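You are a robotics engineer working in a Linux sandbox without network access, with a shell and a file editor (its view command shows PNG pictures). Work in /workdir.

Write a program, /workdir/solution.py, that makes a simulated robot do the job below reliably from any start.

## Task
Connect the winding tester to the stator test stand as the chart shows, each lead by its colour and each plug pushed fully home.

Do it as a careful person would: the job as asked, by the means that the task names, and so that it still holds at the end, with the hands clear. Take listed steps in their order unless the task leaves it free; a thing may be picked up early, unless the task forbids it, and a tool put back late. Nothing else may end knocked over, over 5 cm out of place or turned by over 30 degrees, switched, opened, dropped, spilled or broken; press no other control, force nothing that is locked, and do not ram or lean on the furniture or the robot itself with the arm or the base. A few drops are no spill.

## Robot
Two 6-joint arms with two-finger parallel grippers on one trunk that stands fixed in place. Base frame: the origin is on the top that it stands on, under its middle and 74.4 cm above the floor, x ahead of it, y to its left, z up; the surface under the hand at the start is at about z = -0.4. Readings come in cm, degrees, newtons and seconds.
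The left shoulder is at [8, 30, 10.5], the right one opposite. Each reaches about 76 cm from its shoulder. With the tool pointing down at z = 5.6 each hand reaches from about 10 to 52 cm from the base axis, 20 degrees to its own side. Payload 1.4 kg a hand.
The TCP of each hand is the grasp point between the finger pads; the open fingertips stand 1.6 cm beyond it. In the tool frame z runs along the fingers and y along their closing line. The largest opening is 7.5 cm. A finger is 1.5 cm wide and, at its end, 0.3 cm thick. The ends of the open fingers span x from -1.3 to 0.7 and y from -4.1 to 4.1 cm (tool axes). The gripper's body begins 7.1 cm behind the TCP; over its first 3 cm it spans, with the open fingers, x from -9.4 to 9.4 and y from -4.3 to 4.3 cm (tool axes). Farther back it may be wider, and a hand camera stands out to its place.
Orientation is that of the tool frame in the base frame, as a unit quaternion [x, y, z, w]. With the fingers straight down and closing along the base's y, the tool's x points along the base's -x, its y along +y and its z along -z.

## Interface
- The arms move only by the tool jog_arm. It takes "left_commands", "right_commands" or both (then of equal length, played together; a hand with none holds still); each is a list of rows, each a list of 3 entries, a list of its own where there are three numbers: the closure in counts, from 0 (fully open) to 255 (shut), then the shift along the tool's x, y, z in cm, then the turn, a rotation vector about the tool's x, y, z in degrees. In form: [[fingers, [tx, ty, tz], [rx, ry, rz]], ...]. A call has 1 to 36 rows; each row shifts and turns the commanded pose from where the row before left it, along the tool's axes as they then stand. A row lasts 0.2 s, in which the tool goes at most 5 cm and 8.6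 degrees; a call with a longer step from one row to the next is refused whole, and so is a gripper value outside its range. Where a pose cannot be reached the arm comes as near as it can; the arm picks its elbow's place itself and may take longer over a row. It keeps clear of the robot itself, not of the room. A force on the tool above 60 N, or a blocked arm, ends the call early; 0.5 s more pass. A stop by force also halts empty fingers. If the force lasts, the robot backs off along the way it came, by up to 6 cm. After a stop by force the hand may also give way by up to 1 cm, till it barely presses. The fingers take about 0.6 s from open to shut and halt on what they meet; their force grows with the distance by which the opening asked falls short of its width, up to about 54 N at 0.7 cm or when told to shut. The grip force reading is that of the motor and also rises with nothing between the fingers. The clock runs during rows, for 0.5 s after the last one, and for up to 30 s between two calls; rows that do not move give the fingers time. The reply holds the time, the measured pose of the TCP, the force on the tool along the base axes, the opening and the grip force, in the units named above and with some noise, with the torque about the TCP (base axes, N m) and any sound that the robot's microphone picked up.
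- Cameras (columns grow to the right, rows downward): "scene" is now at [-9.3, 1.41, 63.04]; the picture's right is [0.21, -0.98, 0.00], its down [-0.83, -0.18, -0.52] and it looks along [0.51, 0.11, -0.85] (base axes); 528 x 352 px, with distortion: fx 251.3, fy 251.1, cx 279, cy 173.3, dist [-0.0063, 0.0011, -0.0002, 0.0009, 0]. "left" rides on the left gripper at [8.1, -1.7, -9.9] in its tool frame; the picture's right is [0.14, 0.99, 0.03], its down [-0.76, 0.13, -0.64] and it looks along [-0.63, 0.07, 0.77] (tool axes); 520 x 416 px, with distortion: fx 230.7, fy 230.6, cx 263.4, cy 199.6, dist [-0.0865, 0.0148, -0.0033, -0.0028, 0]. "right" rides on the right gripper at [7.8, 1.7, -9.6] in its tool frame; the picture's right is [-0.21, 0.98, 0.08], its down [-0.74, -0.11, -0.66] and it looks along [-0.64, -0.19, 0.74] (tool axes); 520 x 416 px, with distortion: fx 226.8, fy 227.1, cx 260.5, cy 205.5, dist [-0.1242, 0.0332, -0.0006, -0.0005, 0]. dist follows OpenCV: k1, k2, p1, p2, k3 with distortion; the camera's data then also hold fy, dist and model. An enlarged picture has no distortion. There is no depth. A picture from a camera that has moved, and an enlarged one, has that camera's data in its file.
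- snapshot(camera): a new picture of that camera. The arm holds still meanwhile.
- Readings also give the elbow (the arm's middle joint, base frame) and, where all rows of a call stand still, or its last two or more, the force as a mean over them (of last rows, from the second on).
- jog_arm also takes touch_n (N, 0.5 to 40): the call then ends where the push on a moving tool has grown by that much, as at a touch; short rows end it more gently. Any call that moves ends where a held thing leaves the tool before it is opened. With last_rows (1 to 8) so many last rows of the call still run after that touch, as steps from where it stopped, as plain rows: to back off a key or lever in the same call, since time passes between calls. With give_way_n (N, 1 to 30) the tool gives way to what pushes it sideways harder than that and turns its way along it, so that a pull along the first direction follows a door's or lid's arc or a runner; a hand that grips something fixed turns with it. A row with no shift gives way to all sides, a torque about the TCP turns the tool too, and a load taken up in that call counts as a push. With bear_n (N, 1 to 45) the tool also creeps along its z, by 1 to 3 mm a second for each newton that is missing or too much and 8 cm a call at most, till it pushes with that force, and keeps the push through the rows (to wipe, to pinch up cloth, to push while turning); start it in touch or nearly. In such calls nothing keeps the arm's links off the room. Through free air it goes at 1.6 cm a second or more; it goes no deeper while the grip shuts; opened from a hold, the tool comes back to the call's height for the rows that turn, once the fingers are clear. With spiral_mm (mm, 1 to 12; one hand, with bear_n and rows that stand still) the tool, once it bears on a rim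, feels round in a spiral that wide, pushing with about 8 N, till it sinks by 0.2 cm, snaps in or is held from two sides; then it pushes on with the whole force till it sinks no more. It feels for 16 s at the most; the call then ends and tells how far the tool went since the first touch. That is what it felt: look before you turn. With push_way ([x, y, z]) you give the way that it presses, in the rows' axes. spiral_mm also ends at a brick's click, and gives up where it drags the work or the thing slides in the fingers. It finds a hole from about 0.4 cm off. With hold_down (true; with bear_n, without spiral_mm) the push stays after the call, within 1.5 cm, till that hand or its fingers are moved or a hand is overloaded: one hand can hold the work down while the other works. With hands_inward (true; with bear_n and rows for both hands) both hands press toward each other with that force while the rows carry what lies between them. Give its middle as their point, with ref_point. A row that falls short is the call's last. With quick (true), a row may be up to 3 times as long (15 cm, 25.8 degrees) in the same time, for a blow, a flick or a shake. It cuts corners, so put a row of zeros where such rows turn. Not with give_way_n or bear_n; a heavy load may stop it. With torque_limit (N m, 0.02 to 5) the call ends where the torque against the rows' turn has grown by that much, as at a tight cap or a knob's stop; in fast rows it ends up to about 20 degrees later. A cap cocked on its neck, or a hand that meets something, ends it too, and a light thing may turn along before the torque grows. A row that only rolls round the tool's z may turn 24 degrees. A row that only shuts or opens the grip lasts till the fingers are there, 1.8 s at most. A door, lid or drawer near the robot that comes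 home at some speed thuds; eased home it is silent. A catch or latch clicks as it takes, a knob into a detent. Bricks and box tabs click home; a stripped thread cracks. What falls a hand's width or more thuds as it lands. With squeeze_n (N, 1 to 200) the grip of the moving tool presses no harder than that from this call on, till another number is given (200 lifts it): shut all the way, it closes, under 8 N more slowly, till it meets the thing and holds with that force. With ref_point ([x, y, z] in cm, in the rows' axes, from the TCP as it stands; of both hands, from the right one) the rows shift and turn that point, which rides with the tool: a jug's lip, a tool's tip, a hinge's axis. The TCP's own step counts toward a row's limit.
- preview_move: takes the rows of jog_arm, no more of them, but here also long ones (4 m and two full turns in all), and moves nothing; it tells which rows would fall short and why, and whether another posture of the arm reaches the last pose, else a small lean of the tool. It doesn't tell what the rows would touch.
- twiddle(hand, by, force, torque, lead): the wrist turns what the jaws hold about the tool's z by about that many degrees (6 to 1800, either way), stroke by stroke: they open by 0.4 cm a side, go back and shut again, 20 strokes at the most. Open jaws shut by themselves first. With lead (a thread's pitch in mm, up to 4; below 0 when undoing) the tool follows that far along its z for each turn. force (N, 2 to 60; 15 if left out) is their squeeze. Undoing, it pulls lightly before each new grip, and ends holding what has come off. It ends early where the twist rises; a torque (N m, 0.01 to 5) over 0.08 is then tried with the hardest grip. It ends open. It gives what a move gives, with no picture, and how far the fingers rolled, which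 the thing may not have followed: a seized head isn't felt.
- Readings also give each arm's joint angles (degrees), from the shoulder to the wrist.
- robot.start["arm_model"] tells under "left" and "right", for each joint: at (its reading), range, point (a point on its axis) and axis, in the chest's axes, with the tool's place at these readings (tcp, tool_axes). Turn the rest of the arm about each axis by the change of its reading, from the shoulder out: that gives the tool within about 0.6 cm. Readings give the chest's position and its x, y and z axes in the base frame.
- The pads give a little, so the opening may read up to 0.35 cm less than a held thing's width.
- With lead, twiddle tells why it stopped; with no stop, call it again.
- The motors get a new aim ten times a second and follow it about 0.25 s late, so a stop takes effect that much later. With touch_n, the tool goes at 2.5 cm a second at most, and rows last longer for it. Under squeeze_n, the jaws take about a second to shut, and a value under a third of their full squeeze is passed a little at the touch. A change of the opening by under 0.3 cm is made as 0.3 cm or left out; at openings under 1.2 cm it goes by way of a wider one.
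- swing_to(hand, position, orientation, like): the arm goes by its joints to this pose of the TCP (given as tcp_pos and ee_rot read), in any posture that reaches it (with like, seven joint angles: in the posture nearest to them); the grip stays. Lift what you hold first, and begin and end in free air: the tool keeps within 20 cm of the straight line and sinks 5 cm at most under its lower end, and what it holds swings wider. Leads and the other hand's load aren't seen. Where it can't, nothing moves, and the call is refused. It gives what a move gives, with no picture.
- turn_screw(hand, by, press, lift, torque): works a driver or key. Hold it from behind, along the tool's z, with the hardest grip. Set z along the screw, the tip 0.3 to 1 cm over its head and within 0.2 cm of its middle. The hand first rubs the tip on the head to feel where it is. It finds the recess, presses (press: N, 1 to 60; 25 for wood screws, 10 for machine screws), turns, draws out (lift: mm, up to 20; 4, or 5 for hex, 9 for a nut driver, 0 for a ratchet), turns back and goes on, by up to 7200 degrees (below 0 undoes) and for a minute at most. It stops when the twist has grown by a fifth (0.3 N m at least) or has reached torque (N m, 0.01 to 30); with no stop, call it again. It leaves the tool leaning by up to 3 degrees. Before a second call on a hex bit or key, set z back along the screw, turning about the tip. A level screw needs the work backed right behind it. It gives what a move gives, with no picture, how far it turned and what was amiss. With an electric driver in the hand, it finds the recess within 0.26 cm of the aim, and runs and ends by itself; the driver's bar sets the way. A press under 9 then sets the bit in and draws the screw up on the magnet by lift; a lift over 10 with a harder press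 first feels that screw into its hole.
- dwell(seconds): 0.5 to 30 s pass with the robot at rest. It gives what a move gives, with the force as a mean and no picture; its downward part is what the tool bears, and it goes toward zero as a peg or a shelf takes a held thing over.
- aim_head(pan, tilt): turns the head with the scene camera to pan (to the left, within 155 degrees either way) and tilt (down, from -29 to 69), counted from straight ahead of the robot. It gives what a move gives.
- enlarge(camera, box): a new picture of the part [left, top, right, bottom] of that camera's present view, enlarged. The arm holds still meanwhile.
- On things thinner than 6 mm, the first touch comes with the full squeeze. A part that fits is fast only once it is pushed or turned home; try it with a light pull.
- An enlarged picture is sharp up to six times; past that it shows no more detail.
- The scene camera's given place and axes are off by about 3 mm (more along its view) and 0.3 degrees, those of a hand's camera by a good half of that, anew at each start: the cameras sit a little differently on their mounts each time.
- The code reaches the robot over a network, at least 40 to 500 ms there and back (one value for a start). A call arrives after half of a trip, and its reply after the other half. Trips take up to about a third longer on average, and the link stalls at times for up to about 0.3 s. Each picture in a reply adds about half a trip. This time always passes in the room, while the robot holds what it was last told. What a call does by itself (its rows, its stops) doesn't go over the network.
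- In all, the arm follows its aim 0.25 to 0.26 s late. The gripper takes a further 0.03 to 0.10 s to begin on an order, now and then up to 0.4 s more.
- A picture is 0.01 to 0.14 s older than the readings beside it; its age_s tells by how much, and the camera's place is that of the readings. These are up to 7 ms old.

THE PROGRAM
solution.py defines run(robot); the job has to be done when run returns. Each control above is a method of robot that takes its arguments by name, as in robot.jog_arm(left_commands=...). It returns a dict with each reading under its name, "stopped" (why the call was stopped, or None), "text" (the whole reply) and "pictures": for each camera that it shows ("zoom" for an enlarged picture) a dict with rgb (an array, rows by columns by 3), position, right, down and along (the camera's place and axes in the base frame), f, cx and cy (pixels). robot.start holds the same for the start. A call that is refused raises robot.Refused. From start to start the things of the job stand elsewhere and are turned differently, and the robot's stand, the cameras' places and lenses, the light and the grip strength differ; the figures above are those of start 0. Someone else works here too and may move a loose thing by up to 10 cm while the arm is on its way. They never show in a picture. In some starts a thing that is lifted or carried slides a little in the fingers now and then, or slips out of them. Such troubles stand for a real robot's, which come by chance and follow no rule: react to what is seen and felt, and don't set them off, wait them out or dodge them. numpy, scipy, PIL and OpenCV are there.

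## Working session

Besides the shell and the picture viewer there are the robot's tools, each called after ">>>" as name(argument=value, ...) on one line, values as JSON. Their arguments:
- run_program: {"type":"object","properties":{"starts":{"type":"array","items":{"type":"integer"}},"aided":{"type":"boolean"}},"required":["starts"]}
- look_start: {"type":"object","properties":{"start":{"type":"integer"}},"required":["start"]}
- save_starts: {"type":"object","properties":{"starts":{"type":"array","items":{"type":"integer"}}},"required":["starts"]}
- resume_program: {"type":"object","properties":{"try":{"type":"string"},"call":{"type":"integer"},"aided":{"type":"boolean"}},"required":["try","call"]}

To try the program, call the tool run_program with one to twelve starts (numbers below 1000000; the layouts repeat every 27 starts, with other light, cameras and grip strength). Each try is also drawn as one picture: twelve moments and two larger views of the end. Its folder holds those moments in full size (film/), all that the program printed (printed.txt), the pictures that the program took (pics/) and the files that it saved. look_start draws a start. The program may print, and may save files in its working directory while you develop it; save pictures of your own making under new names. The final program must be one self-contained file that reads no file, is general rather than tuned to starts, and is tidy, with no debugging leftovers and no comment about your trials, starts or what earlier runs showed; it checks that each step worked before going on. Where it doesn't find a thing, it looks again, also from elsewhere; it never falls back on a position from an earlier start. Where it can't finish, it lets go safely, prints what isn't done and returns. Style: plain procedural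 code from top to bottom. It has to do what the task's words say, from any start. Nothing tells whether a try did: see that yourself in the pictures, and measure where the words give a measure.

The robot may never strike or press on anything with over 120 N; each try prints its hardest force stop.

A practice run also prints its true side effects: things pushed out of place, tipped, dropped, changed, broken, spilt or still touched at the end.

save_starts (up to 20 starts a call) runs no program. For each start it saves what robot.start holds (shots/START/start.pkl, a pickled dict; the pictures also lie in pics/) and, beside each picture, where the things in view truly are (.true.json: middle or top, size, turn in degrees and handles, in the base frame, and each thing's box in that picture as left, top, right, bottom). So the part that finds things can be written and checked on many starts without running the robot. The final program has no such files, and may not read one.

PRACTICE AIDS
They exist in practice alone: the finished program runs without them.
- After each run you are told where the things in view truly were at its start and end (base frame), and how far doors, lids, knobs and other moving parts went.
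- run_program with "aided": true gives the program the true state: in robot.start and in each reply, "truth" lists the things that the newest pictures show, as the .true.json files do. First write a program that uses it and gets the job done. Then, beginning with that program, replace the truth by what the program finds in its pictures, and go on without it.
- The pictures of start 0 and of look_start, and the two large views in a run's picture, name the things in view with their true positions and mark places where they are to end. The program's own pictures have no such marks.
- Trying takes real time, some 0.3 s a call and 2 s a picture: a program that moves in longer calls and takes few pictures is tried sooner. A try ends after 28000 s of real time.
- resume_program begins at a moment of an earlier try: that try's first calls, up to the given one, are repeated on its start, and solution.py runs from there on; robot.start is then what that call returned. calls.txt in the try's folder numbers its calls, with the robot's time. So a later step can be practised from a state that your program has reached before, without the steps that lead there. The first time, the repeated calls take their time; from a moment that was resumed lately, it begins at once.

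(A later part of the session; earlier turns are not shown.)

```bash
cd /workdir && cat parts/70_plugging.py
```

```text
# ---------------------------------------------------------------- plugging in
# A tip is the place of the pin's end, counted from the socket's mouth in the panel's axes.

def pin_end(cell):
    return np.array([(PLUG_HALF[0] + PIN_LENGTH) * cell["scale"], 0.0, 0.0])


def tool_for(cell, hand, mouth, tip):
    """The tool's pose that holds the plug square to the panel with its pin's end at tip."""
    return chain(chain(mouth, (tip - pin_end(cell), np.eye(3))), invert(cell[hand]["held"]))


def joints_for(cell, hand, mouth, tip):
    return solve(cell[hand]["fitted"], [tool_for(cell, hand, mouth, tip)])[0][0]


def sight_socket(cell, hand, device, colour):
    """The pose of the socket's mouth and the held plug's tip, as the hand's camera sees them."""
    panel = sight_panel(cell, hand, device)
    if not panel:
        return None, None
    mouth = socket_pose(device, colour, panel)
    return mouth, place(chain(invert(mouth), chain(tool_pose(cell, hand), cell[hand]["held"])), pin_end(cell))


def socket_pose(device, colour, panel):
    return chain(panel, (socket_places(device)[device["sockets"][colour]], np.eye(3)))


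def measure_held(cell, hand, colour):
    """Measures where the plug sits in the fingers. False if it doesn't sit as it was taken."""
    arm, tool = cell[hand], tool_pose(cell, hand)
    guess = chain(tool, arm["held"])
    view = close_up(cell, hand, guess[0], 5)
    pose, quality = fit_plug(cell, view, colour, guess, [0.4, 0.3, 0.3, 0.3, 0.05, 0.05], 0.6)
    note("held", colour, chain(invert(guess), pose)[0], quality, chain(invert(pose), tool)[0] - plugging_grip(cell)[0])  #DBG
    if quality < 0.2 or not holds_plug(cell, hand):
        return False
    pitched = fit_pitch(cell, view, pose, 4.0)
    arm["held"] = chain(invert(tool), pitched or pose)
    ahead, _, above = invert(arm["held"])[0] - plugging_grip(cell)[0]
    return bool(pitched or colour == "black") and -1.1 < ahead < 0.8 and above < 0.6


def inward_rates(arm, joints, mouth):
    """How many degrees each joint turns for a cm that the plug goes in."""
    return np.linalg.solve(forward(arm["fitted"], joints)[2][0], np.r_[mouth[1][:, 0], 0, 0, 0])


def run_up(cell, hand, mouth, tip, ways):
    """Backs off and brings the pin's end to tip, each joint turning the way it will turn going in."""
    arm, goal = cell[hand], joints_for(cell, hand, mouth, tip)
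    back = goal - ways * np.maximum(0.6 * np.abs(inward_rates(arm, goal, mouth)), 0.7)
    path = [read_joints(cell, hand) + leads(arm, -ways), back + leads(arm, -ways), back + leads(arm, ways)]
    return drive(cell, hand, path + list(np.linspace(back, goal, 4)[1:] + leads(arm, ways)), 1.5, rest=1)


def shove(cell, hand, mouth, tip, force, down):
    """Pushes the plug on with this force and wiggles it, so that the pin doesn't bind.

    Bearing down on it as well keeps the device from sliding on the bench."""
    arm, tip = cell[hand], tip + [0.15, 0, 0]
    pivot = chain(mouth, (tip - [max(tip[0] / 2, 0.2), 0, 0], np.eye(3)))
    tool = chain(invert(pivot), tool_for(cell, hand, mouth, tip))
    path, _ = solve(arm["fitted"], [chain(nudge(pivot, [0, 0, 0, 0, pitch, yaw]), tool) for pitch, yaw in WIGGLE])
    load = strain(arm, path[0], invert(tool)[0], mouth[1] @ [force, 0, -down])
    return drive(cell, hand, path + load + leads(arm, np.sign(inward_rates(arm, path[0], mouth))), 0.6, rest=1)


def find_hole(cell, hand, device, colour, mouth):
    """Feeds the pin into the socket, drawing back after each miss. A pin that is in creeps on, but not down."""
    arm = cell[hand]
    ways = np.sign(inward_rates(arm, joints_for(cell, hand, mouth, np.zeros(3)), mouth))
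    trim, across = np.zeros(3), np.array([0, 1, 1])
    for aside, up in HOLE_SEARCH:
        wanted = np.array([-0.85, aside, up + 0.1])
        for _ in range(4):
            if not run_up(cell, hand, mouth, wanted + trim, ways):
                return False
            mouth, tip = sight_socket(cell, hand, device, colour)
            if not mouth:
                return False
            note("line", tip - wanted)  #DBG
            trim -= (0.9 if np.linalg.norm(tip - wanted) > 0.35 else 0.55) * (tip - wanted)
            if np.linalg.norm((tip - wanted) * across) < 0.14:
                break
        drive(cell, hand, [joints_for(cell, hand, mouth, wanted + trim + [1.3, 0, 0]) + leads(arm, ways)], 0.25, rest=1)
        depths = []
        for force, down in ((2.5, 0.0), (4.0, 4.0), (0, 0)):
            mouth, tip = sight_socket(cell, hand, device, colour)
            if not mouth:
                return False
            note("FED", colour, device["kind"], "wanted", wanted, "tip", tip, "next", force, down)  #DBG
            depths.append(tip[0])
            astray = np.linalg.norm((tip - wanted) * across)
            if astray > 0.35:
                break
            if tip[0] > 0.25 or not force and astray < 0.2 and tip[0] > np.clip(depths[0] + 0.03, -0.4, 0.1):
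                return True
            if force and not shove(cell, hand, mouth, tip, force, down):
                return False
        trim -= 0.3 * np.clip(tip - wanted, -0.3, 0.3) * across
    return False


def pinches(hand, stand):
    """Holds on the rim of the stator's core, from the hand's side."""
    for around, tilt, askew in itertools.product(range(-10, 61, 10), range(50, 101, 5), (0, 5, 10)):
        axes = stand["pose"][1] @ hand_axes(SIDE[hand] * (askew - 90), tilt)
        rim = on_device(stand, STATOR_MIDDLE + turn([-SIDE[hand] * around, 0, 0]) @ UP * (STATOR_RADIUS - 1))
        yield {"tool": (rim - axes @ FINGER_CORNER, axes), "opening": FULL_OPENING, "point": FINGER_CORNER,
               "way": unit([-1, 0, -0.6]), "merit": 2 - askew / 40 - abs(around - tilt + 90) / 150}


def hooks(hand, tester, asides):
    """Holds with the side of the shut fingers over the rear edge of the tester's top."""
    for yaw, tilt, spin in itertools.product(range(0, 121, 10), range(20, 81, 6), range(-75, 76, 25)):
        axes = hand_axes(-SIDE[hand] * yaw, tilt) @ turn([0, 0, spin])
        ways = FINGER_RIDGES @ axes.T @ tester["pose"][1]
        slopes = np.degrees(np.arctan2(ways[:, 2], -ways[:, 0]))
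        ridge, way = FINGER_RIDGES[slopes.argmin()], turn([0, slopes.min(), 0]) @ -UP
        point = FINGER_CORNER + ridge * [FINGER_SLOPE[1][0], 1, 0] + 2.0 * unit(ridge)
        for aside in asides if slopes.min() > 25 and ways[:, 2].min() > 0.3 else ():
            edge = on_device(tester, [DEVICE_DEPTH, aside, PANEL_HEIGHT["tester"]])
            yield {"tool": (edge - axes @ point, axes), "opening": 0.0, "point": point,
                   "way": way, "merit": way @ [-1.2, 0, -0.8] * (1 - abs(aside - asides[0]) / DEVICE_WIDTH)}


def presses(hand, tops):
    """Holds with the tips of the shut fingers on these points."""
    for top, yaw, tilt, spin in itertools.product(tops, range(0, 111, 10), range(20, 81, 6), range(-60, 61, 30)):
        axes = hand_axes(-SIDE[hand] * yaw, tilt) @ turn([0, 0, spin])
        if (FINGER_RIDGES @ axes[2]).min() > 0.1:
            yield {"tool": (top - axes @ FINGER_CORNER, axes), "opening": 0.0, "point": FINGER_CORNER,
                   "way": unit([-0.1, 0, -1]), "merit": -0.4 * axes[2, 2]}


def ways_to_hold(hand, device, colour):
    if device["kind"] == "stand":
        return [*pinches(hand, device), *presses(hand, on_device(device, [STATOR_MIDDLE + STATOR_RADIUS * UP]))]
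    asides = (2 - device["sockets"][colour]) * SOCKET_PITCH, 0, 6 * SIDE[hand]
    tops = list(itertools.product((7, 10), asides[:2], [PANEL_HEIGHT["tester"]]))
    return [*hooks(hand, device, asides), *presses(hand, on_device(device, tops))]


def choose_hold(cell, hand, device, colour, working):
    """Merit and hold for this hand on the device, beside the other arm's working joints. Without a hold, 0 and None."""
    arm, holds = cell[hand], ways_to_hold(hand, device, colour)
    joints, room = solve(arm["fitted"], [hold["tool"] for hold in holds])
    room = np.minimum(room, 3 + solve(arm["fitted"], [shifted(hold["tool"], 3.5 * UP) for hold in holds])[1])
    beside = arm_cloud(cell[OTHER[hand]], working, 2 * PLUG_HALF[1])
    best = 0.0, None
    for index in sorted(np.flatnonzero(room > 4), key=lambda index: -holds[index]["merit"]):
        hold = holds[index]
        if hold["merit"] + 1 < best[0]:
            break
        centres, radii = arm_cloud(arm, joints[index], hold["opening"])
        fingers = place(invert(hold["tool"]), centres)[..., 2] > -5.3
        easy = min((room[index] - 3) / 6, (cloud_gap((centres, radii), beside)[0] + 0.5) / 3,
                   (room_at(cell, centres) - radii)[~fingers].min() / 1.8, 1)
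        if easy > 0.25 and easy + hold["merit"] > best[0]:
            best = easy + hold["merit"], hold
            hold["dbg"] = f"r{room[index]:.0f}a{cloud_gap((centres, radii), beside)[0]:.1f}c{(room_at(cell, centres) - radii)[~fingers].min():.1f}", joints[index].round()  #DBG
    note("hold", hand, best[0], best[1] and (best[1]["dbg"], best[1]["way"]))  #DBG
    return best


def plugging_hand(cell, device, colour):
    """The hand that is to plug this lead in, so that the other can hold the device."""
    mouth = socket_pose(device, colour, device["pose"])
    tools = [chain(chain(mouth, ([-back, 0, 0], np.eye(3))), plugging_grip(cell)) for back in (6, 1.5, -3)]
    merits = {}
    for hand in HANDS:
        joints, room = solve(cell[hand]["fitted"], tools)
        merits[hand] = (min(room.min() / 12, 1) + choose_hold(cell, OTHER[hand], device, colour, joints[1])[0] / 5
                        - np.linalg.norm(mouth[0] - cell[hand]["model"]["points"][0]) / 100)
    note("hands", colour, device["kind"], merits)  #DBG
    return max(HANDS, key=merits.get)


def bear(cell, hand, device, hold, push_force):
    """Bears on the device as hard as the hold allows without outdoing a push on the panel."""
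    arm = cell[hand]
    joints = solve(arm["fitted"], [hold["tool"]])[0][0]
    load = strain(arm, joints, hold["point"], device["pose"][1] @ hold["way"] * min(push_force / -hold["way"][0], 30))
    tool, point = hold["tool"], hold["point"]  #DBG
    aim = np.clip(joints + leads(arm, 0) + load, *(arm["model"]["range"] + [1, -1]).T)
    if np.abs(aim - arm["aim"]).max() < 0.1: return True  #DBG
    ok = drive(cell, hand, [aim], 1.0, rest=1); note("bear", push_force, load.round(), device["pose"][1].T @ (place(tool_pose(cell, hand), point) - place(tool, point)), cell["reply"][hand + "_contact_force"]); return ok  #DBG
    return np.allclose(aim, arm["aim"]) or drive(cell, hand, [aim], 1.0, rest=1)


def push(cell, hand, device, colour, forces, bearing, hold=None):
    """Pushes ever harder, bearing down with a share of the force, and tells how that ends.

    The plug snaps "home", or is "stuck", or its pin skids "beside" the hole, or it has "slipped" in the fingers,
    or the device "slides"."""
    snaps, state = cell["snaps"], "slipped"
    mouth, first = sight_socket(cell, hand, device, colour)
    tip = first
    for before, force in zip((0, *forces), forces):
        down = max(min(bearing * force, 16 * bearing), 1.3 * (force - 20))
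        was = mouth, tip
        if not (mouth and (not hold or bear(cell, OTHER[hand], device, hold, force - 1))
                and shove(cell, hand, mouth, tip, force, down)):
            break
        mouth, tip = sight_socket(cell, hand, device, colour)
        if not mouth:
            break
        note("PUSH", colour, device["kind"], force, tip, gap(was[0], mouth)[[0, 1, 5]], turn_vector(mouth[1].T @ chain(tool_pose(cell, hand), cell[hand]["held"])[1]).round(1))  #DBG
        if cell["snaps"] > snaps:
            note("SNAP", colour, device["kind"], force)  #DBG
            shove(cell, hand, mouth, tip, 0.75 * force, down)
            break
        if np.linalg.norm((tip - first)[1:]) > 0.3 or tip[0] > PIN_LENGTH + 0.4 or force >= 20 and tip[0] < 0.3:
            state = "beside" if was[1][0] < 0.6 else "slipped"
            note("!!", state, force)  #DBG
            break
        if chain(invert(was[0]), mouth)[0][0] > 0.2 + 0.04 * (force - before):
            note("!! slid", force, round(chain(invert(was[0]), mouth)[0][0], 1))  #DBG
            device["slides_at"], state = min(device["slides_at"], max(force, 8)), "slides"
            break
    else:
        state = "stuck"
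    for share, each in itertools.product((0.2, 0.25, 0.33, 0.5, 1) if hold else (), HANDS):
        relax(cell, each, share)
    relax(cell, hand)
    return "home" if cell["snaps"] > snaps else state


def press_home(cell, hand, device, colour):
    """Like push, up to the full force. If the device gives way, the other hand holds it."""
    alone = [force for force in PUSHES if force < min(device["slides_at"] - 1, 29)]
    state = push(cell, hand, device, colour, alone, 0.8)
    if state not in ("stuck", "slides"):
        return state
    other = OTHER[hand]
    device["pose"] = level(sight_panel(cell, hand, device) or device["pose"])
    _, hold = choose_hold(cell, other, device, colour, read_joints(cell, hand))
    if hold:
        cell[other]["opening"] = hold["opening"]
    if not hold or not travel(cell, other, shifted(hold["tool"], 3.5 * UP)):
        note("!! no hold")  #DBG
        return push(cell, hand, device, colour, PUSHES, 1.3)
    if glide(cell, other, hold["tool"], 0.7):
        note("touch", tool_pose(cell, other)[0] - hold["tool"][0], hold["way"])  #DBG
        snapshot(cell, other)  #DBG
        if set_fingers(cell, other, 0.0) > hold["opening"] - 4:
            snapshot(cell, "scene"); snapshot(cell, other); note("shut", cell["reply"][other + "_width"])  #DBG
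            state = push(cell, hand, device, colour, PUSHES, 0.6, hold)
        set_fingers(cell, other, hold["opening"])
    glide(cell, other, shifted(hold["tool"], 3.5 * UP))
    park(cell, other)
    return state


def leave_socket(cell, hand, device):
    relax(cell, hand)
    set_fingers(cell, hand, PICK_OPENING)
    cell[hand]["held"] = None
    glide(cell, hand, shifted(tool_pose(cell, hand), device["pose"][1] @ [-2.5, 0, 4.5]))


def plug_in(cell, hand, device, colour):
    """Takes the held plug to its socket and pushes it in. False if it isn't home."""
    before = shifted(tool_for(cell, hand, socket_pose(device, colour, device["pose"]), np.array([-2.0, 0, 0])), 2.5 * UP)
    if not travel(cell, hand, before, 2.5) or not measure_held(cell, hand, colour):
        note("!! not held")  #DBG
        return False
    mouth, _ = sight_socket(cell, hand, device, colour)
    snaps, state = cell["snaps"], "beside"
    found = (mouth and glide(cell, hand, tool_for(cell, hand, mouth, np.array([-1.3, 0, 0])), 1.0)
             and find_hole(cell, hand, device, colour, mouth))
    if cell["snaps"] > snaps:
        state = "home"
    elif found:
        state = press_home(cell, hand, device, colour)
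    if state == "beside":
        relax(cell, hand)
        glide(cell, hand, shifted(tool_pose(cell, hand), -1.5 * device["pose"][1][:, 0]))
        glide(cell, hand, before)
        return False
    device["plugged"][colour] = state == "home"
    note("PLUGGED", colour, device["kind"], device["plugged"][colour])  #DBG
    leave_socket(cell, hand, device)
    return device["plugged"][colour]


def press_again(cell, hand, device, colour):
    """Takes a new grip on a plug that stands out of its socket and pushes it in. False if it isn't home."""
    arm = cell[hand]
    plug = np.array([1.0, 0, 0]) - pin_end(cell), np.eye(3)
    grip = chain(plug, plugging_grip(cell))
    arm["opening"] = PICK_OPENING
    note("== AGAIN", colour, device["kind"])  #DBG
    if not travel(cell, hand, chain(socket_pose(device, colour, device["pose"]), shifted(grip, [-2.5, 0, 4.5]))):
        return False
    for shift in ([-0.5, 0, 2.0], [0, 0, 0]):
        panel = sight_panel(cell, hand, device)
        if not panel or not glide(cell, hand, chain(socket_pose(device, colour, panel), shifted(grip, shift)), 1.0, 0.12):
            break
    else:
        set_fingers(cell, hand, 0.0)
        panel = sight_panel(cell, hand, device)
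        if panel and holds_plug(cell, hand):
            arm["held"] = chain(invert(tool_pose(cell, hand)), chain(socket_pose(device, colour, panel), plug))
            device["plugged"][colour] = press_home(cell, hand, device, colour) in ("home", "stuck")
    note("PLUGGED", colour, device["kind"], device["plugged"][colour])  #DBG
    leave_socket(cell, hand, device)
    return device["plugged"][colour]
```

```bash
cd /workdir && cat parts/80_freeing.py parts/90_job.py; python3 dev/sum.py 029
```

```text
# ---------------------------------------------------------------- leads that are caught

def silhouette(cell, device):
    """The part of the map that a device covers, as the head camera sees it."""
    eye = cell["lenses"]["scene"]["pose"][0]
    covered = np.zeros(cell["maps"]["black"].shape, np.uint8)
    for pose, low, high in device_boxes(device):
        rays = place(pose, list(itertools.product(*zip(low, high)))) - eye
        corners = map_pixels(eye + rays * (lying_height(cell) - eye[2]) / rays[:, 2:])
        cv2.fillConvexPoly(covered, cv2.convexHull(corners.round().astype(np.int32)), 1)
    return covered > 0


def pinned_lead(cell):
    """The colour of a lead that runs in under a device and comes out elsewhere, and that device; or None."""
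    devices = list(cell["devices"].values())
    distances = [ndimage.distance_transform_edt(~silhouette(cell, device)) / MAP_RES for device in devices]
    for colour, (device, away) in itertools.product(sorted(COLOURS, key="black".__eq__), zip(devices, distances)):
        depth = place(invert(device["pose"]), map_points(0))[..., 0]
        shown = lead_patches(cell, colour) & (depth < 0.9 * DEVICE_DEPTH) & ((np.min(distances, axis=0) > 0.3) | (depth < 0.2))
        pieces, _ = ndimage.label(ndimage.binary_dilation(shown, iterations=6))
        ends = [piece for piece in np.unique(pieces[shown & (away < 2.0)]) if away[pieces == piece].max() > 3.5]
        holding = {pieces[tuple(map_pixels(pose[0])[::-1].astype(int))] for _, pose in likely_plugs(cell, colour)[:2]}
        if len(ends) > 1 and len(holding) > 1:
            return colour, device
    return None


def brace(cell, hand, device):
    """Leans shut fingers lightly on the top of a device's panel. False if the hand doesn't get there."""
    arm, ahead = cell[hand], device["pose"][1][:, 0]
    nose = FINGER_CORNER - [FINGER_SLOPE[1][0], 0, 0]
    spots = [(0, SIDE[hand] * aside, PANEL_HEIGHT[device["kind"]] - 1.3) for aside in (0, 2.2, 6.6)]
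    tools = [(point - axes @ nose, axes) for point in on_device(device, spots)
             for axes in (hand_axes(heading(ahead) - SIDE[hand] * 20, tilt) for tilt in (52, 64))]
    joints, room = solve(arm["fitted"], tools)
    tool, joints = tools[np.argmax(room > 6)], joints[np.argmax(room > 6)]
    load = strain(arm, joints, nose, BRACING * ahead) + leads(arm, np.sign(inward_rates(arm, joints, device["pose"])))
    arm["opening"] = 0.0
    note("brace", room)  #DBG
    return (room.max() > 6 and travel(cell, hand, shifted(tool, 1.5 * UP - 3 * ahead))
            and glide(cell, hand, shifted(tool, -ahead), 1.0, within=0.15) and drive(cell, hand, [joints + load], 0.4))


def pull_free(cell, colour, device):
    """Draws a lead out from under the front of a device, while the other hand keeps the device from following."""
    plugs = sorted(loose_plugs(cell, colour, 2), key=lambda plug: -place(invert(device["pose"]), plug[0])[0])
    for plug, far_plug in zip(plugs, plugs[::-1]):
        local = place(invert(device["pose"]), plug[0])
        option = choose_grip(cell, HANDS[int(local[1] < 0)], colour, plug)
        if not option:
            continue
        _, hand, grip = option
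        note("== FREE", colour, hand)  #DBG
        braced = False
        if take(cell, hand, colour, plug, grip):
            positions, axes, cost = free_spots(cell, colour, plug)
            short = np.linalg.norm(plug[0] - far_plug[0]) + 3 - np.linalg.norm(positions - far_plug[0], axis=1)
            behind = place(invert(device["pose"]), positions)[:, 0] + 13
            spots = positions, axes, cost + 0.5 * np.maximum(short, 0) + np.maximum(behind, 0)
            spot = choose_spot(cell, hand, spots, hand, [grip], 0)
            braced = spot and brace(cell, OTHER[hand], device)
            note("!! braced", braced)  #DBG
            cell[hand]["most_lag"] = PULLING_LAG
            out = device["pose"][1] @ [min(-5 - local[0], 0), np.sign(local[1]), 1.5]
            if spot and glide(cell, hand, shifted(tool_pose(cell, hand), out)):
                set_down(cell, hand, spot)
            cell[hand]["most_lag"] = SNAG_LAG
            relax(cell, hand)
            snapshot(cell, "scene")  #DBG
        let_go(cell, hand)
        if braced:
            relax(cell, OTHER[hand], pace=0.4)
            glide(cell, OTHER[hand], shifted(tool_pose(cell, OTHER[hand]), -5 * device["pose"][1][:, 0]))
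        return


def tug_lead(cell, colour):
    """Takes a lead by its cable, near a loose end, and draws that end toward the middle of the bench."""
    shown = lead_patches(cell, colour)
    covered = ndimage.binary_opening(shown, np.ones((9, 9)))
    for device in cell["devices"].values():
        covered |= silhouette(cell, device)
    points = map_points(lying_height(cell))[shown & ~ndimage.binary_dilation(covered, iterations=40)][::8]
    poses = [(point, turn([0, 0, heading(np.linalg.svd(points[apart < 1.5] - point)[2][0]) + flip]))
             for point, apart in zip(points[::3], cdist(points[::3], points)) for flip in (0, 180)]
    if not poses:
        return
    points, middle = np.array([pose[0] for pose in poses]), np.array([*BENCH_MIDDLE, lying_height(cell)])
    ends = [pose[0] for _, pose in likely_plugs(cell, colour)[:1]]
    merits = 2 * np.minimum(sample(room_on_bench(cell, colour), map_pixels(points)), 2.0)
    merits += 0.15 * (-cdist(points, ends)[:, 0] if ends else cdist(points, [middle])[:, 0])
    for device in cell["devices"].values():
        if colour in device["plugged"]:
            merits -= np.maximum(20 - cdist(points, [socket_pose(device, colour, device["pose"])[0]])[:, 0], 0)
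    tools = [shifted(chain(pose, grip_pose(cell, hand_axes(0, 0))), -0.75 * UP) for pose in poses]
    merits = [merits - 3 * times_tried(cell, hand, tools) + 10 * (ease(cell, hand, tools) > 0.6) for hand in HANDS]
    side, best = np.unravel_index(np.argmax(merits), np.shape(merits))
    hand, tool = HANDS[side], tools[best]
    note("== TUG", colour, hand, tool[0].round())  #DBG
    cell[hand]["tried"].append(tool)
    cell[hand]["opening"] = PICK_OPENING + 0.6
    if travel(cell, hand, raised(tool, HOVER)) and glide(cell, hand, tool, 0.7, within=0.2):
        if 0.1 < set_fingers(cell, hand, 0.0) < 0.7 and glide(cell, hand, raised(tool, 3.0)):
            way = middle - points[best]
            path, room = solve(cell[hand]["fitted"], [shifted(tool, 3 * UP + step * unit(way)) for step in (3, 6, 9)])
            carry(cell, hand, path[room > 0], 1.5)
            glide(cell, hand, shifted(tool_pose(cell, hand), -2 * UP))
        note("!! tugged", cell["reply"][hand + "_width"])  #DBG
    let_go(cell, hand)


# ---------------------------------------------------------------- the job

def standing_out(cell, device, colour, view):
    """How far a plug stands out of its socket in a view of the panel, or None if it isn't there."""
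    home = socket_places(device)[device["sockets"][colour]] - [PLUG_HALF[0] * cell["scale"], 0, 0], np.eye(3)
    pose, quality = max((fit_plug(cell, view, colour, shifted(home, [-out, 0, 0]), [0.4, 0.03, 0.01, 8, 0.5, 0.5], 0.2,
                                  front=0.3) for out in (0.0, 0.5, 1.0)), key=lambda fit: fit[1])
    note("seat", device["kind"], colour, device["plugged"][colour], home[0][0] - pose[0][0], quality)  #DBG
    return home[0][0] - pose[0][0] if quality > 0.12 else None


def look_round(cell):
    """With the hands out of the way, sees where the devices and the leads now are and which plugs are still home."""
    for hand in HANDS:
        park(cell, hand)
    views = [follow_device(cell, device) for device in cell["devices"].values()]
    map_leads(cell)
    for device, view in zip(cell["devices"].values(), views):
        for colour, home in list(device["plugged"].items()) if view else ():
            out, count = standing_out(cell, device, colour, view), len(open_devices(cell, colour))
            if out is not None:
                device["plugged"][colour] = home and out < 0.38
            elif not home or len(loose_plugs(cell, colour, count + 1)) > count:
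                del device["plugged"][colour]
            if home and not device["plugged"].get(colour): note("!! CAME OUT", colour, device["kind"], out)  #DBG


def open_devices(cell, colour):
    """The devices that still lack this lead, from left to right."""
    return sorted((device for device in cell["devices"].values() if colour not in device["plugged"]),
                  key=lambda device: -device["pose"][0][1])


def unfinished(cell, colour):
    return [device for device in cell["devices"].values() if not device["plugged"].get(colour)]


def next_lead(cell, setbacks, layings):
    """The lead to go on with: a begun one first, then the one nearest to the devices."""
    def rank(colour):
        count = len(open_devices(cell, colour))
        ahead = [max(place(invert(device["pose"]), pose[0])[0] for device in cell["devices"].values()) + pose[0][0]
                 for _, pose in likely_plugs(cell, colour)[:count]]
        return setbacks[colour] // 3, count, not layings[colour], -max(ahead, default=0)

    return min((colour for colour in COLOURS if unfinished(cell, colour) and setbacks[colour] < 9),
               key=rank, default=None)


def plan_end(cell, device, colour, plug):
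    """Merit, picking hand, grip and plugging hand for one end of a lead. The grip is None for the plugging grip."""
    plugger = plugging_hand(cell, device, colour)
    if ready_to_plug(cell, plugger, colour, plug):
        return np.inf, plugger, None, plugger
    return *(choose_grip(cell, plugger, colour, plug) or (-np.inf, None, None)), plugger


def advance_lead(cell, colour, layings):
    """Plugs one end of a lead in, or lays it ready for that. False if neither came off."""
    for device in unfinished(cell, colour):
        if colour in device["plugged"]:
            return press_again(cell, plugging_hand(cell, device, colour), device, colour)
    devices = open_devices(cell, colour)
    plugs = sorted(seek_plugs(cell, colour, len(devices)), key=lambda plug: -plug[0][1])
    if len(plugs) < len(devices):
        devices = [min(devices, key=lambda device: abs(device["pose"][0][1] - plug[0][1])) for plug in plugs]
    plans = [(*plan_end(cell, device, colour, plug), device, plug) for device, plug in zip(devices, plugs)]
    _, hand, grip, plugger, device, plug = max(plans, key=lambda plan: plan[0], default=[None] * 6)
    if not hand:
        note("!! no way", colour, len(plugs))  #DBG
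        tug_lead(cell, colour)
        return False
    note("== PLUG", colour, device["kind"], hand, plugger, "direct" if not grip else "flip" if grip[1][1, 1] < 0 else "fwd")  #DBG
    done = False
    plug = take(cell, hand, colour, plug, grip or plugging_grip(cell))
    if plug:
        slip_out(cell, hand, colour, plug)
    if plug and lift(cell, hand):
        spots = free_spots(cell, colour, plug)
        spring = np.sign(heading(plug[1][:, 0])) * min(20 + 12 * layings[colour], 50)
        spot = (grip and hand == plugger and grip[1][1, 1] > 0
                and choose_spot(cell, hand, spots, hand, [grip_pose(cell, hand_axes(0, PLUGGING_TILT + 5))], 0))
        if grip and not spot:
            layings[colour] += 1
            done = lay_ready(cell, hand, spots, plugger, spring) and layings[colour] < 3
        elif not grip or set_down(cell, hand, spot) and tip_back(cell, hand, colour) and lift(cell, hand):
            layings[colour] = 0
            done = plug_in(cell, hand, device, colour)
            if cell[hand]["held"] and holds_plug(cell, hand):
                lay_ready(cell, hand, spots, plugger, spring)
    let_go(cell, hand)
    return done


def learn_work_place(cell):
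    """Finds the devices, reads the chart and learns where the hands truly are. Tells what is amiss, or None."""
    if not survey_devices(cell):
        return "the tester and the test stand were not both found"
    if not read_chart(cell):
        return "the chart could not be read"
    for hand in HANDS:
        cell[hand]["sightings"] = []
        placed = calibrate(cell, hand) or calibrate(cell, hand)
        park(cell, hand)
        if not placed:
            return f"the {hand} hand's camera did not find the panels"
    return None


def free_leads(cell):
    """Draws out any lead that a device stands on. True if there was one, so that the device now stands otherwise."""
    for count in range(4):
        look_round(cell)
        pinned = pinned_lead(cell)
        if not pinned or count == 3:
            return count > 0
        pull_free(cell, *pinned)


def connect_leads(cell):
    """Goes from lead to lead, with a look round after each step, till all are home or none can be helped."""
    setbacks, layings = dict.fromkeys(COLOURS, 0), dict.fromkeys(COLOURS, 0)
    look_round(cell)
    for _ in range(MOST_STEPS):
        colour = next_lead(cell, setbacks, layings)
        if checkpoint(cell) or sum(setbacks.values()) > 8: break  #DBG
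        if not colour:
            break
        if not advance_lead(cell, colour, layings):
            note("SETBACK", colour)  #DBG
            setbacks[colour] += 1
            if setbacks[colour] % 3 == 0 and open_devices(cell, colour):
                look_round(cell)
                tug_lead(cell, colour)
        elif not layings[colour]:
            for hand in HANDS:
                cell[hand]["tried"] = []
        look_round(cell)


def run(robot):
    cell = {"robot": robot, "reply": robot.start, "table": -0.55, "devices": {}, "snaps": 0,
            "lenses": {camera: as_view(picture) for camera, picture in robot.start["pictures"].items()}}
    for hand in HANDS:
        cell[hand] = new_arm(robot.start, hand)
    for hand in HANDS:
        park(cell, hand)
    amiss = learn_work_place(cell) or free_leads(cell) and learn_work_place(cell)
    if amiss:
        print(f"Not done: no lead is connected, because {amiss}.")
        return
    connect_leads(cell)
    for colour in COLOURS:
        for device in unfinished(cell, colour):
            print(f"Not done: the {colour} lead is not home in the {device['kind']}.")
## 2 [7/10 t:-3.4,-8.4,23 s:0.4,0.1,-2] | 64 blu>s rrfw s24 | 147 blu>t llfw s24 | 242 gre>t lldi s24 | 316 gre>s llfw s26 | 413 bla>t lldi s22 | 481 bla>s rrfl <492:laid> | 518 bla>s rrfw <562:beside 4> <567:laid> SETB(l2f1) | 592 bla>s rrfw TF1.60@601 SETB | 615 bla>s rrfw TF1.56@626 SETB | 638 TUG black left 23. 10. 1. <648:tugged 0.23> | 663 red>t lldi <723:slid 28 0.40> hold@28 <735:slid 4 0.90>  FALSE last@4(0.87) SETB(l3f1) | 761 AGAIN red tester <775:slid 4 1.10> hold@4 <787:slid 4 0.90>  FALSE last@4(1.05) SETB | 816 red>s lldi s26 <889:no way red 1> | 889 TUG red left 48. 27. 1. <899:tugged 0.21> <900:the arm can't take that pose from th>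 SETB | 912 TUG red left 42. 21. 1. <922:tugged 0.23> | 937 yel>s rrfw SETB | 977 yel>s rrdi s18 | 1040 yel>t llfw <1092:slid 6 0.70> hold@6 <1110:slid 8 0.30>  FALSE last@8(0.36) SETB(l3f1) <1142:seek yellow> <1158:no way yellow 1> | 1158 TUG yellow left 44. 20. 1. <1168:tugged 0.23> SETB | 1180 TUG yellow left 38. 12. 1. <1190:tugged 0.25> END 1201 2070s
## 6 [7/10 t:2.4,0.1,3 s:1.0,0.3,-2] | 64 blu>t llfw SETB | 104 blu>t lldi <155:slipped 20>  FALSE last@20(1.31) SETB(l4f1) | 168 AGAIN blue tester s28 | 220 blu>s rrfw SETB | 255 TUG blue right 31. -26. 1. <264:tugged 0.25> | 279 red>s rrdi <320:slid 18 0.60> hold@18 s20 | 377 red>t llfw SETB | 415 red>t lldi <461:slipped 20>  FALSE last@20(1.08) SETB(l1f1) | 474 AGAIN red tester s26 | 526 gre>s rrfw <586:slid 14 0.60> hold@14 s14 | 637 gre>t llfw SETB | 675 gre>t lldi <753:slid 4 0.50> hold@4 s20 f6 | 818 bla>s rrdi <858:slid 12 0.30> hold@12 s14 | 914 bla>t llfl <927:laid> | 950 bla>t llfw <1001:slid 6 0.60> hold@6 <1035:slid 22 0.30>  FALSE last@22(1.15) SETB(l4f1) | 1061 AGAIN black tester hold@6 s20 | 1138 yel>t rrfw SETB | 1178 yel>t rrfw hold@6 <1256:slid 20 0.40>  FALSE last@20(1.25) SETB(l2f1) END 1282 1832s
## 8 [4/10 t:6.2,-0.3,-5 s:0.4,-0.3,1] | 64 blu>s rrfw <108:slid 12 0.60> hold@12 s22 | 177 blu>t llfw SETB | 223 blu>t llfw s22 | 306 red>t lldi s22 | 370 red>s llfw hold@10 s24 | 496 gre>t llfw TFunseen@498 SETB | 511 gre>t llfw TF0.00@522 SETB | 538 gre>t llfw <548:slip 4.40> SETB | 583 TUG green right 28. -22. 1. <591:tugged 0.19> | 606 bla>t llfw <615:slip -2.30> <659:slid 14 2.10> hold@14 <671:slid 4 0.50>  FALSE last@4(0.97) SETB(l2f1) | 697 AGAIN black tester <711:slid 4 0.60> hold@4 <742:slid 20 0.40>  FALSE last@20(1.42) SETB | 768 AGAIN black tester <784:slid 6 0.50> hold@6 <816:slid 20 0.40>  FALSE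 last@20(1.15) SETB | 842 TUG black right 23. -22. 1. <851:tugged 0.14> | 866 yel>t lldi <905:slid 6 0.50> hold@6 <929:slid 12 0.40>  FALSE last@12(0.96) SETB(l3f1) | 955 AGAIN yellow tester <971:slid 6 0.80> hold@6 <992:slid 10 0.30>  FALSE last@10(1.08) SETB END 1018 1547s
## 9 [4/10 s:0.0,0.0,-0 t:1.3,0.3,0] | 63 blu>t llfw SETB | 100 blu>t lldi hold@28 <172:meet the other arm; short by 0.7 cm >  FALSE last@4(1.49) SETB(l4f1) | 200 AGAIN blue tester <234:slid 24 0.70> hold@24 s16 | 290 blu>s rrfw SETB | 327 TUG blue right 31. -25. 1. <337:tugged 0.21> | 352 yel>s rrdi <404:slipped 22>  FALSE last@22(1.1) SETB(l1f1) | 417 AGAIN yellow stand s20 | 461 yel>t llfl <474:laid> | 498 yel>t lldi <545:slid 22 0.50> hold@22 s24 | 611 gre>t rrfw <677:slid 18 0.40> hold@18 <696:meet the other arm; short by 0.3 cm >  FALSE last@8(1.24) SETB(l4f1) | 724 AGAIN green tester hold@16 <769:meet the other arm; short by 0.6 cm >  FALSE last@8(1.09) SETB | 797 AGAIN green tester hold@16 <842:meet the other arm; short by 0.6 cm >  FALSE last@8(1.11) SETB | 870 TUG green right 42. -16. 1. <875:tugged 0.00> | 890 red>t llfw <1001:laid> SETB(l21f10) | 1024 red>t lldi hold@16 s18 | 1128 red>s rrfw SETB END 1175 1731s
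## 10 [10/10 t:0.0,-0.0,-0 s:0.3,-0.2,1] | 64 bla>t llfw s26 | 149 bla>s rrfl <162:laid> | 184 bla>s rrdi s16 | 244 blu>t lldi s20 | 301 blu>s rrfw <311:slip 2.40> <349:not held> <349:laid> SETB | 374 blu>s rrdi TF1.76@384 SETB | 398 blu>s rrfw TF1.75@408 SETB | 420 TUG blue left 28. -15. 1. | 432 gre>t llfw s18 | 508 gre>s llfw s16 | 586 red>t lldi s20 | 650 red>s lldi s16 | 720 yel>t llfl <732:laid> | 759 yel>t lldi s16 | 820 yel>s lldi s14 | 887 blu>s rrfw <897:slip 6.40> <904:SNAG [ 2 -2 1 4 -6 2.]> SETB <920:seek blue> <930:seek blue> <939:seek blue> <949:seek blue> <959:no way blue 0> | 959 TUG blue left 26. -10. 1. <969:tugged 0.18> SETB | 982 blu>s rrfw <993:slip 4.00> s22 END 1066 1355s
## 12 [10/10 t:1.2,-0.2,0 s:0.0,-0.0,-0] | 64 blu>t llfw s20 | 141 blu>s rrfw SETB | 190 blu>s rrfw <199:slip -2.90> SETB | 226 blu>s rrfw <235:slip -3.50> s12 | 298 gre>s rrdi s14 | 362 gre>t llfl <370:slip -2.50> <373:laid> | 394 gre>t lldi s14 | 451 red>t lldi s24 | 518 red>s rrfw SETB | 565 red>s rrfw <574:slip -2.30> SETB | 601 red>s rrdi s18 | 662 yel>s rrdi s18 | 730 yel>t llfw s22 | 824 bla>t llfw s22 | 905 bla>s lrfw <918:NO SPOT> <918:laid> SETB | 934 bla>s rrfl <946:laid> | 970 bla>s rrdi s16 END 1032 1492s
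```

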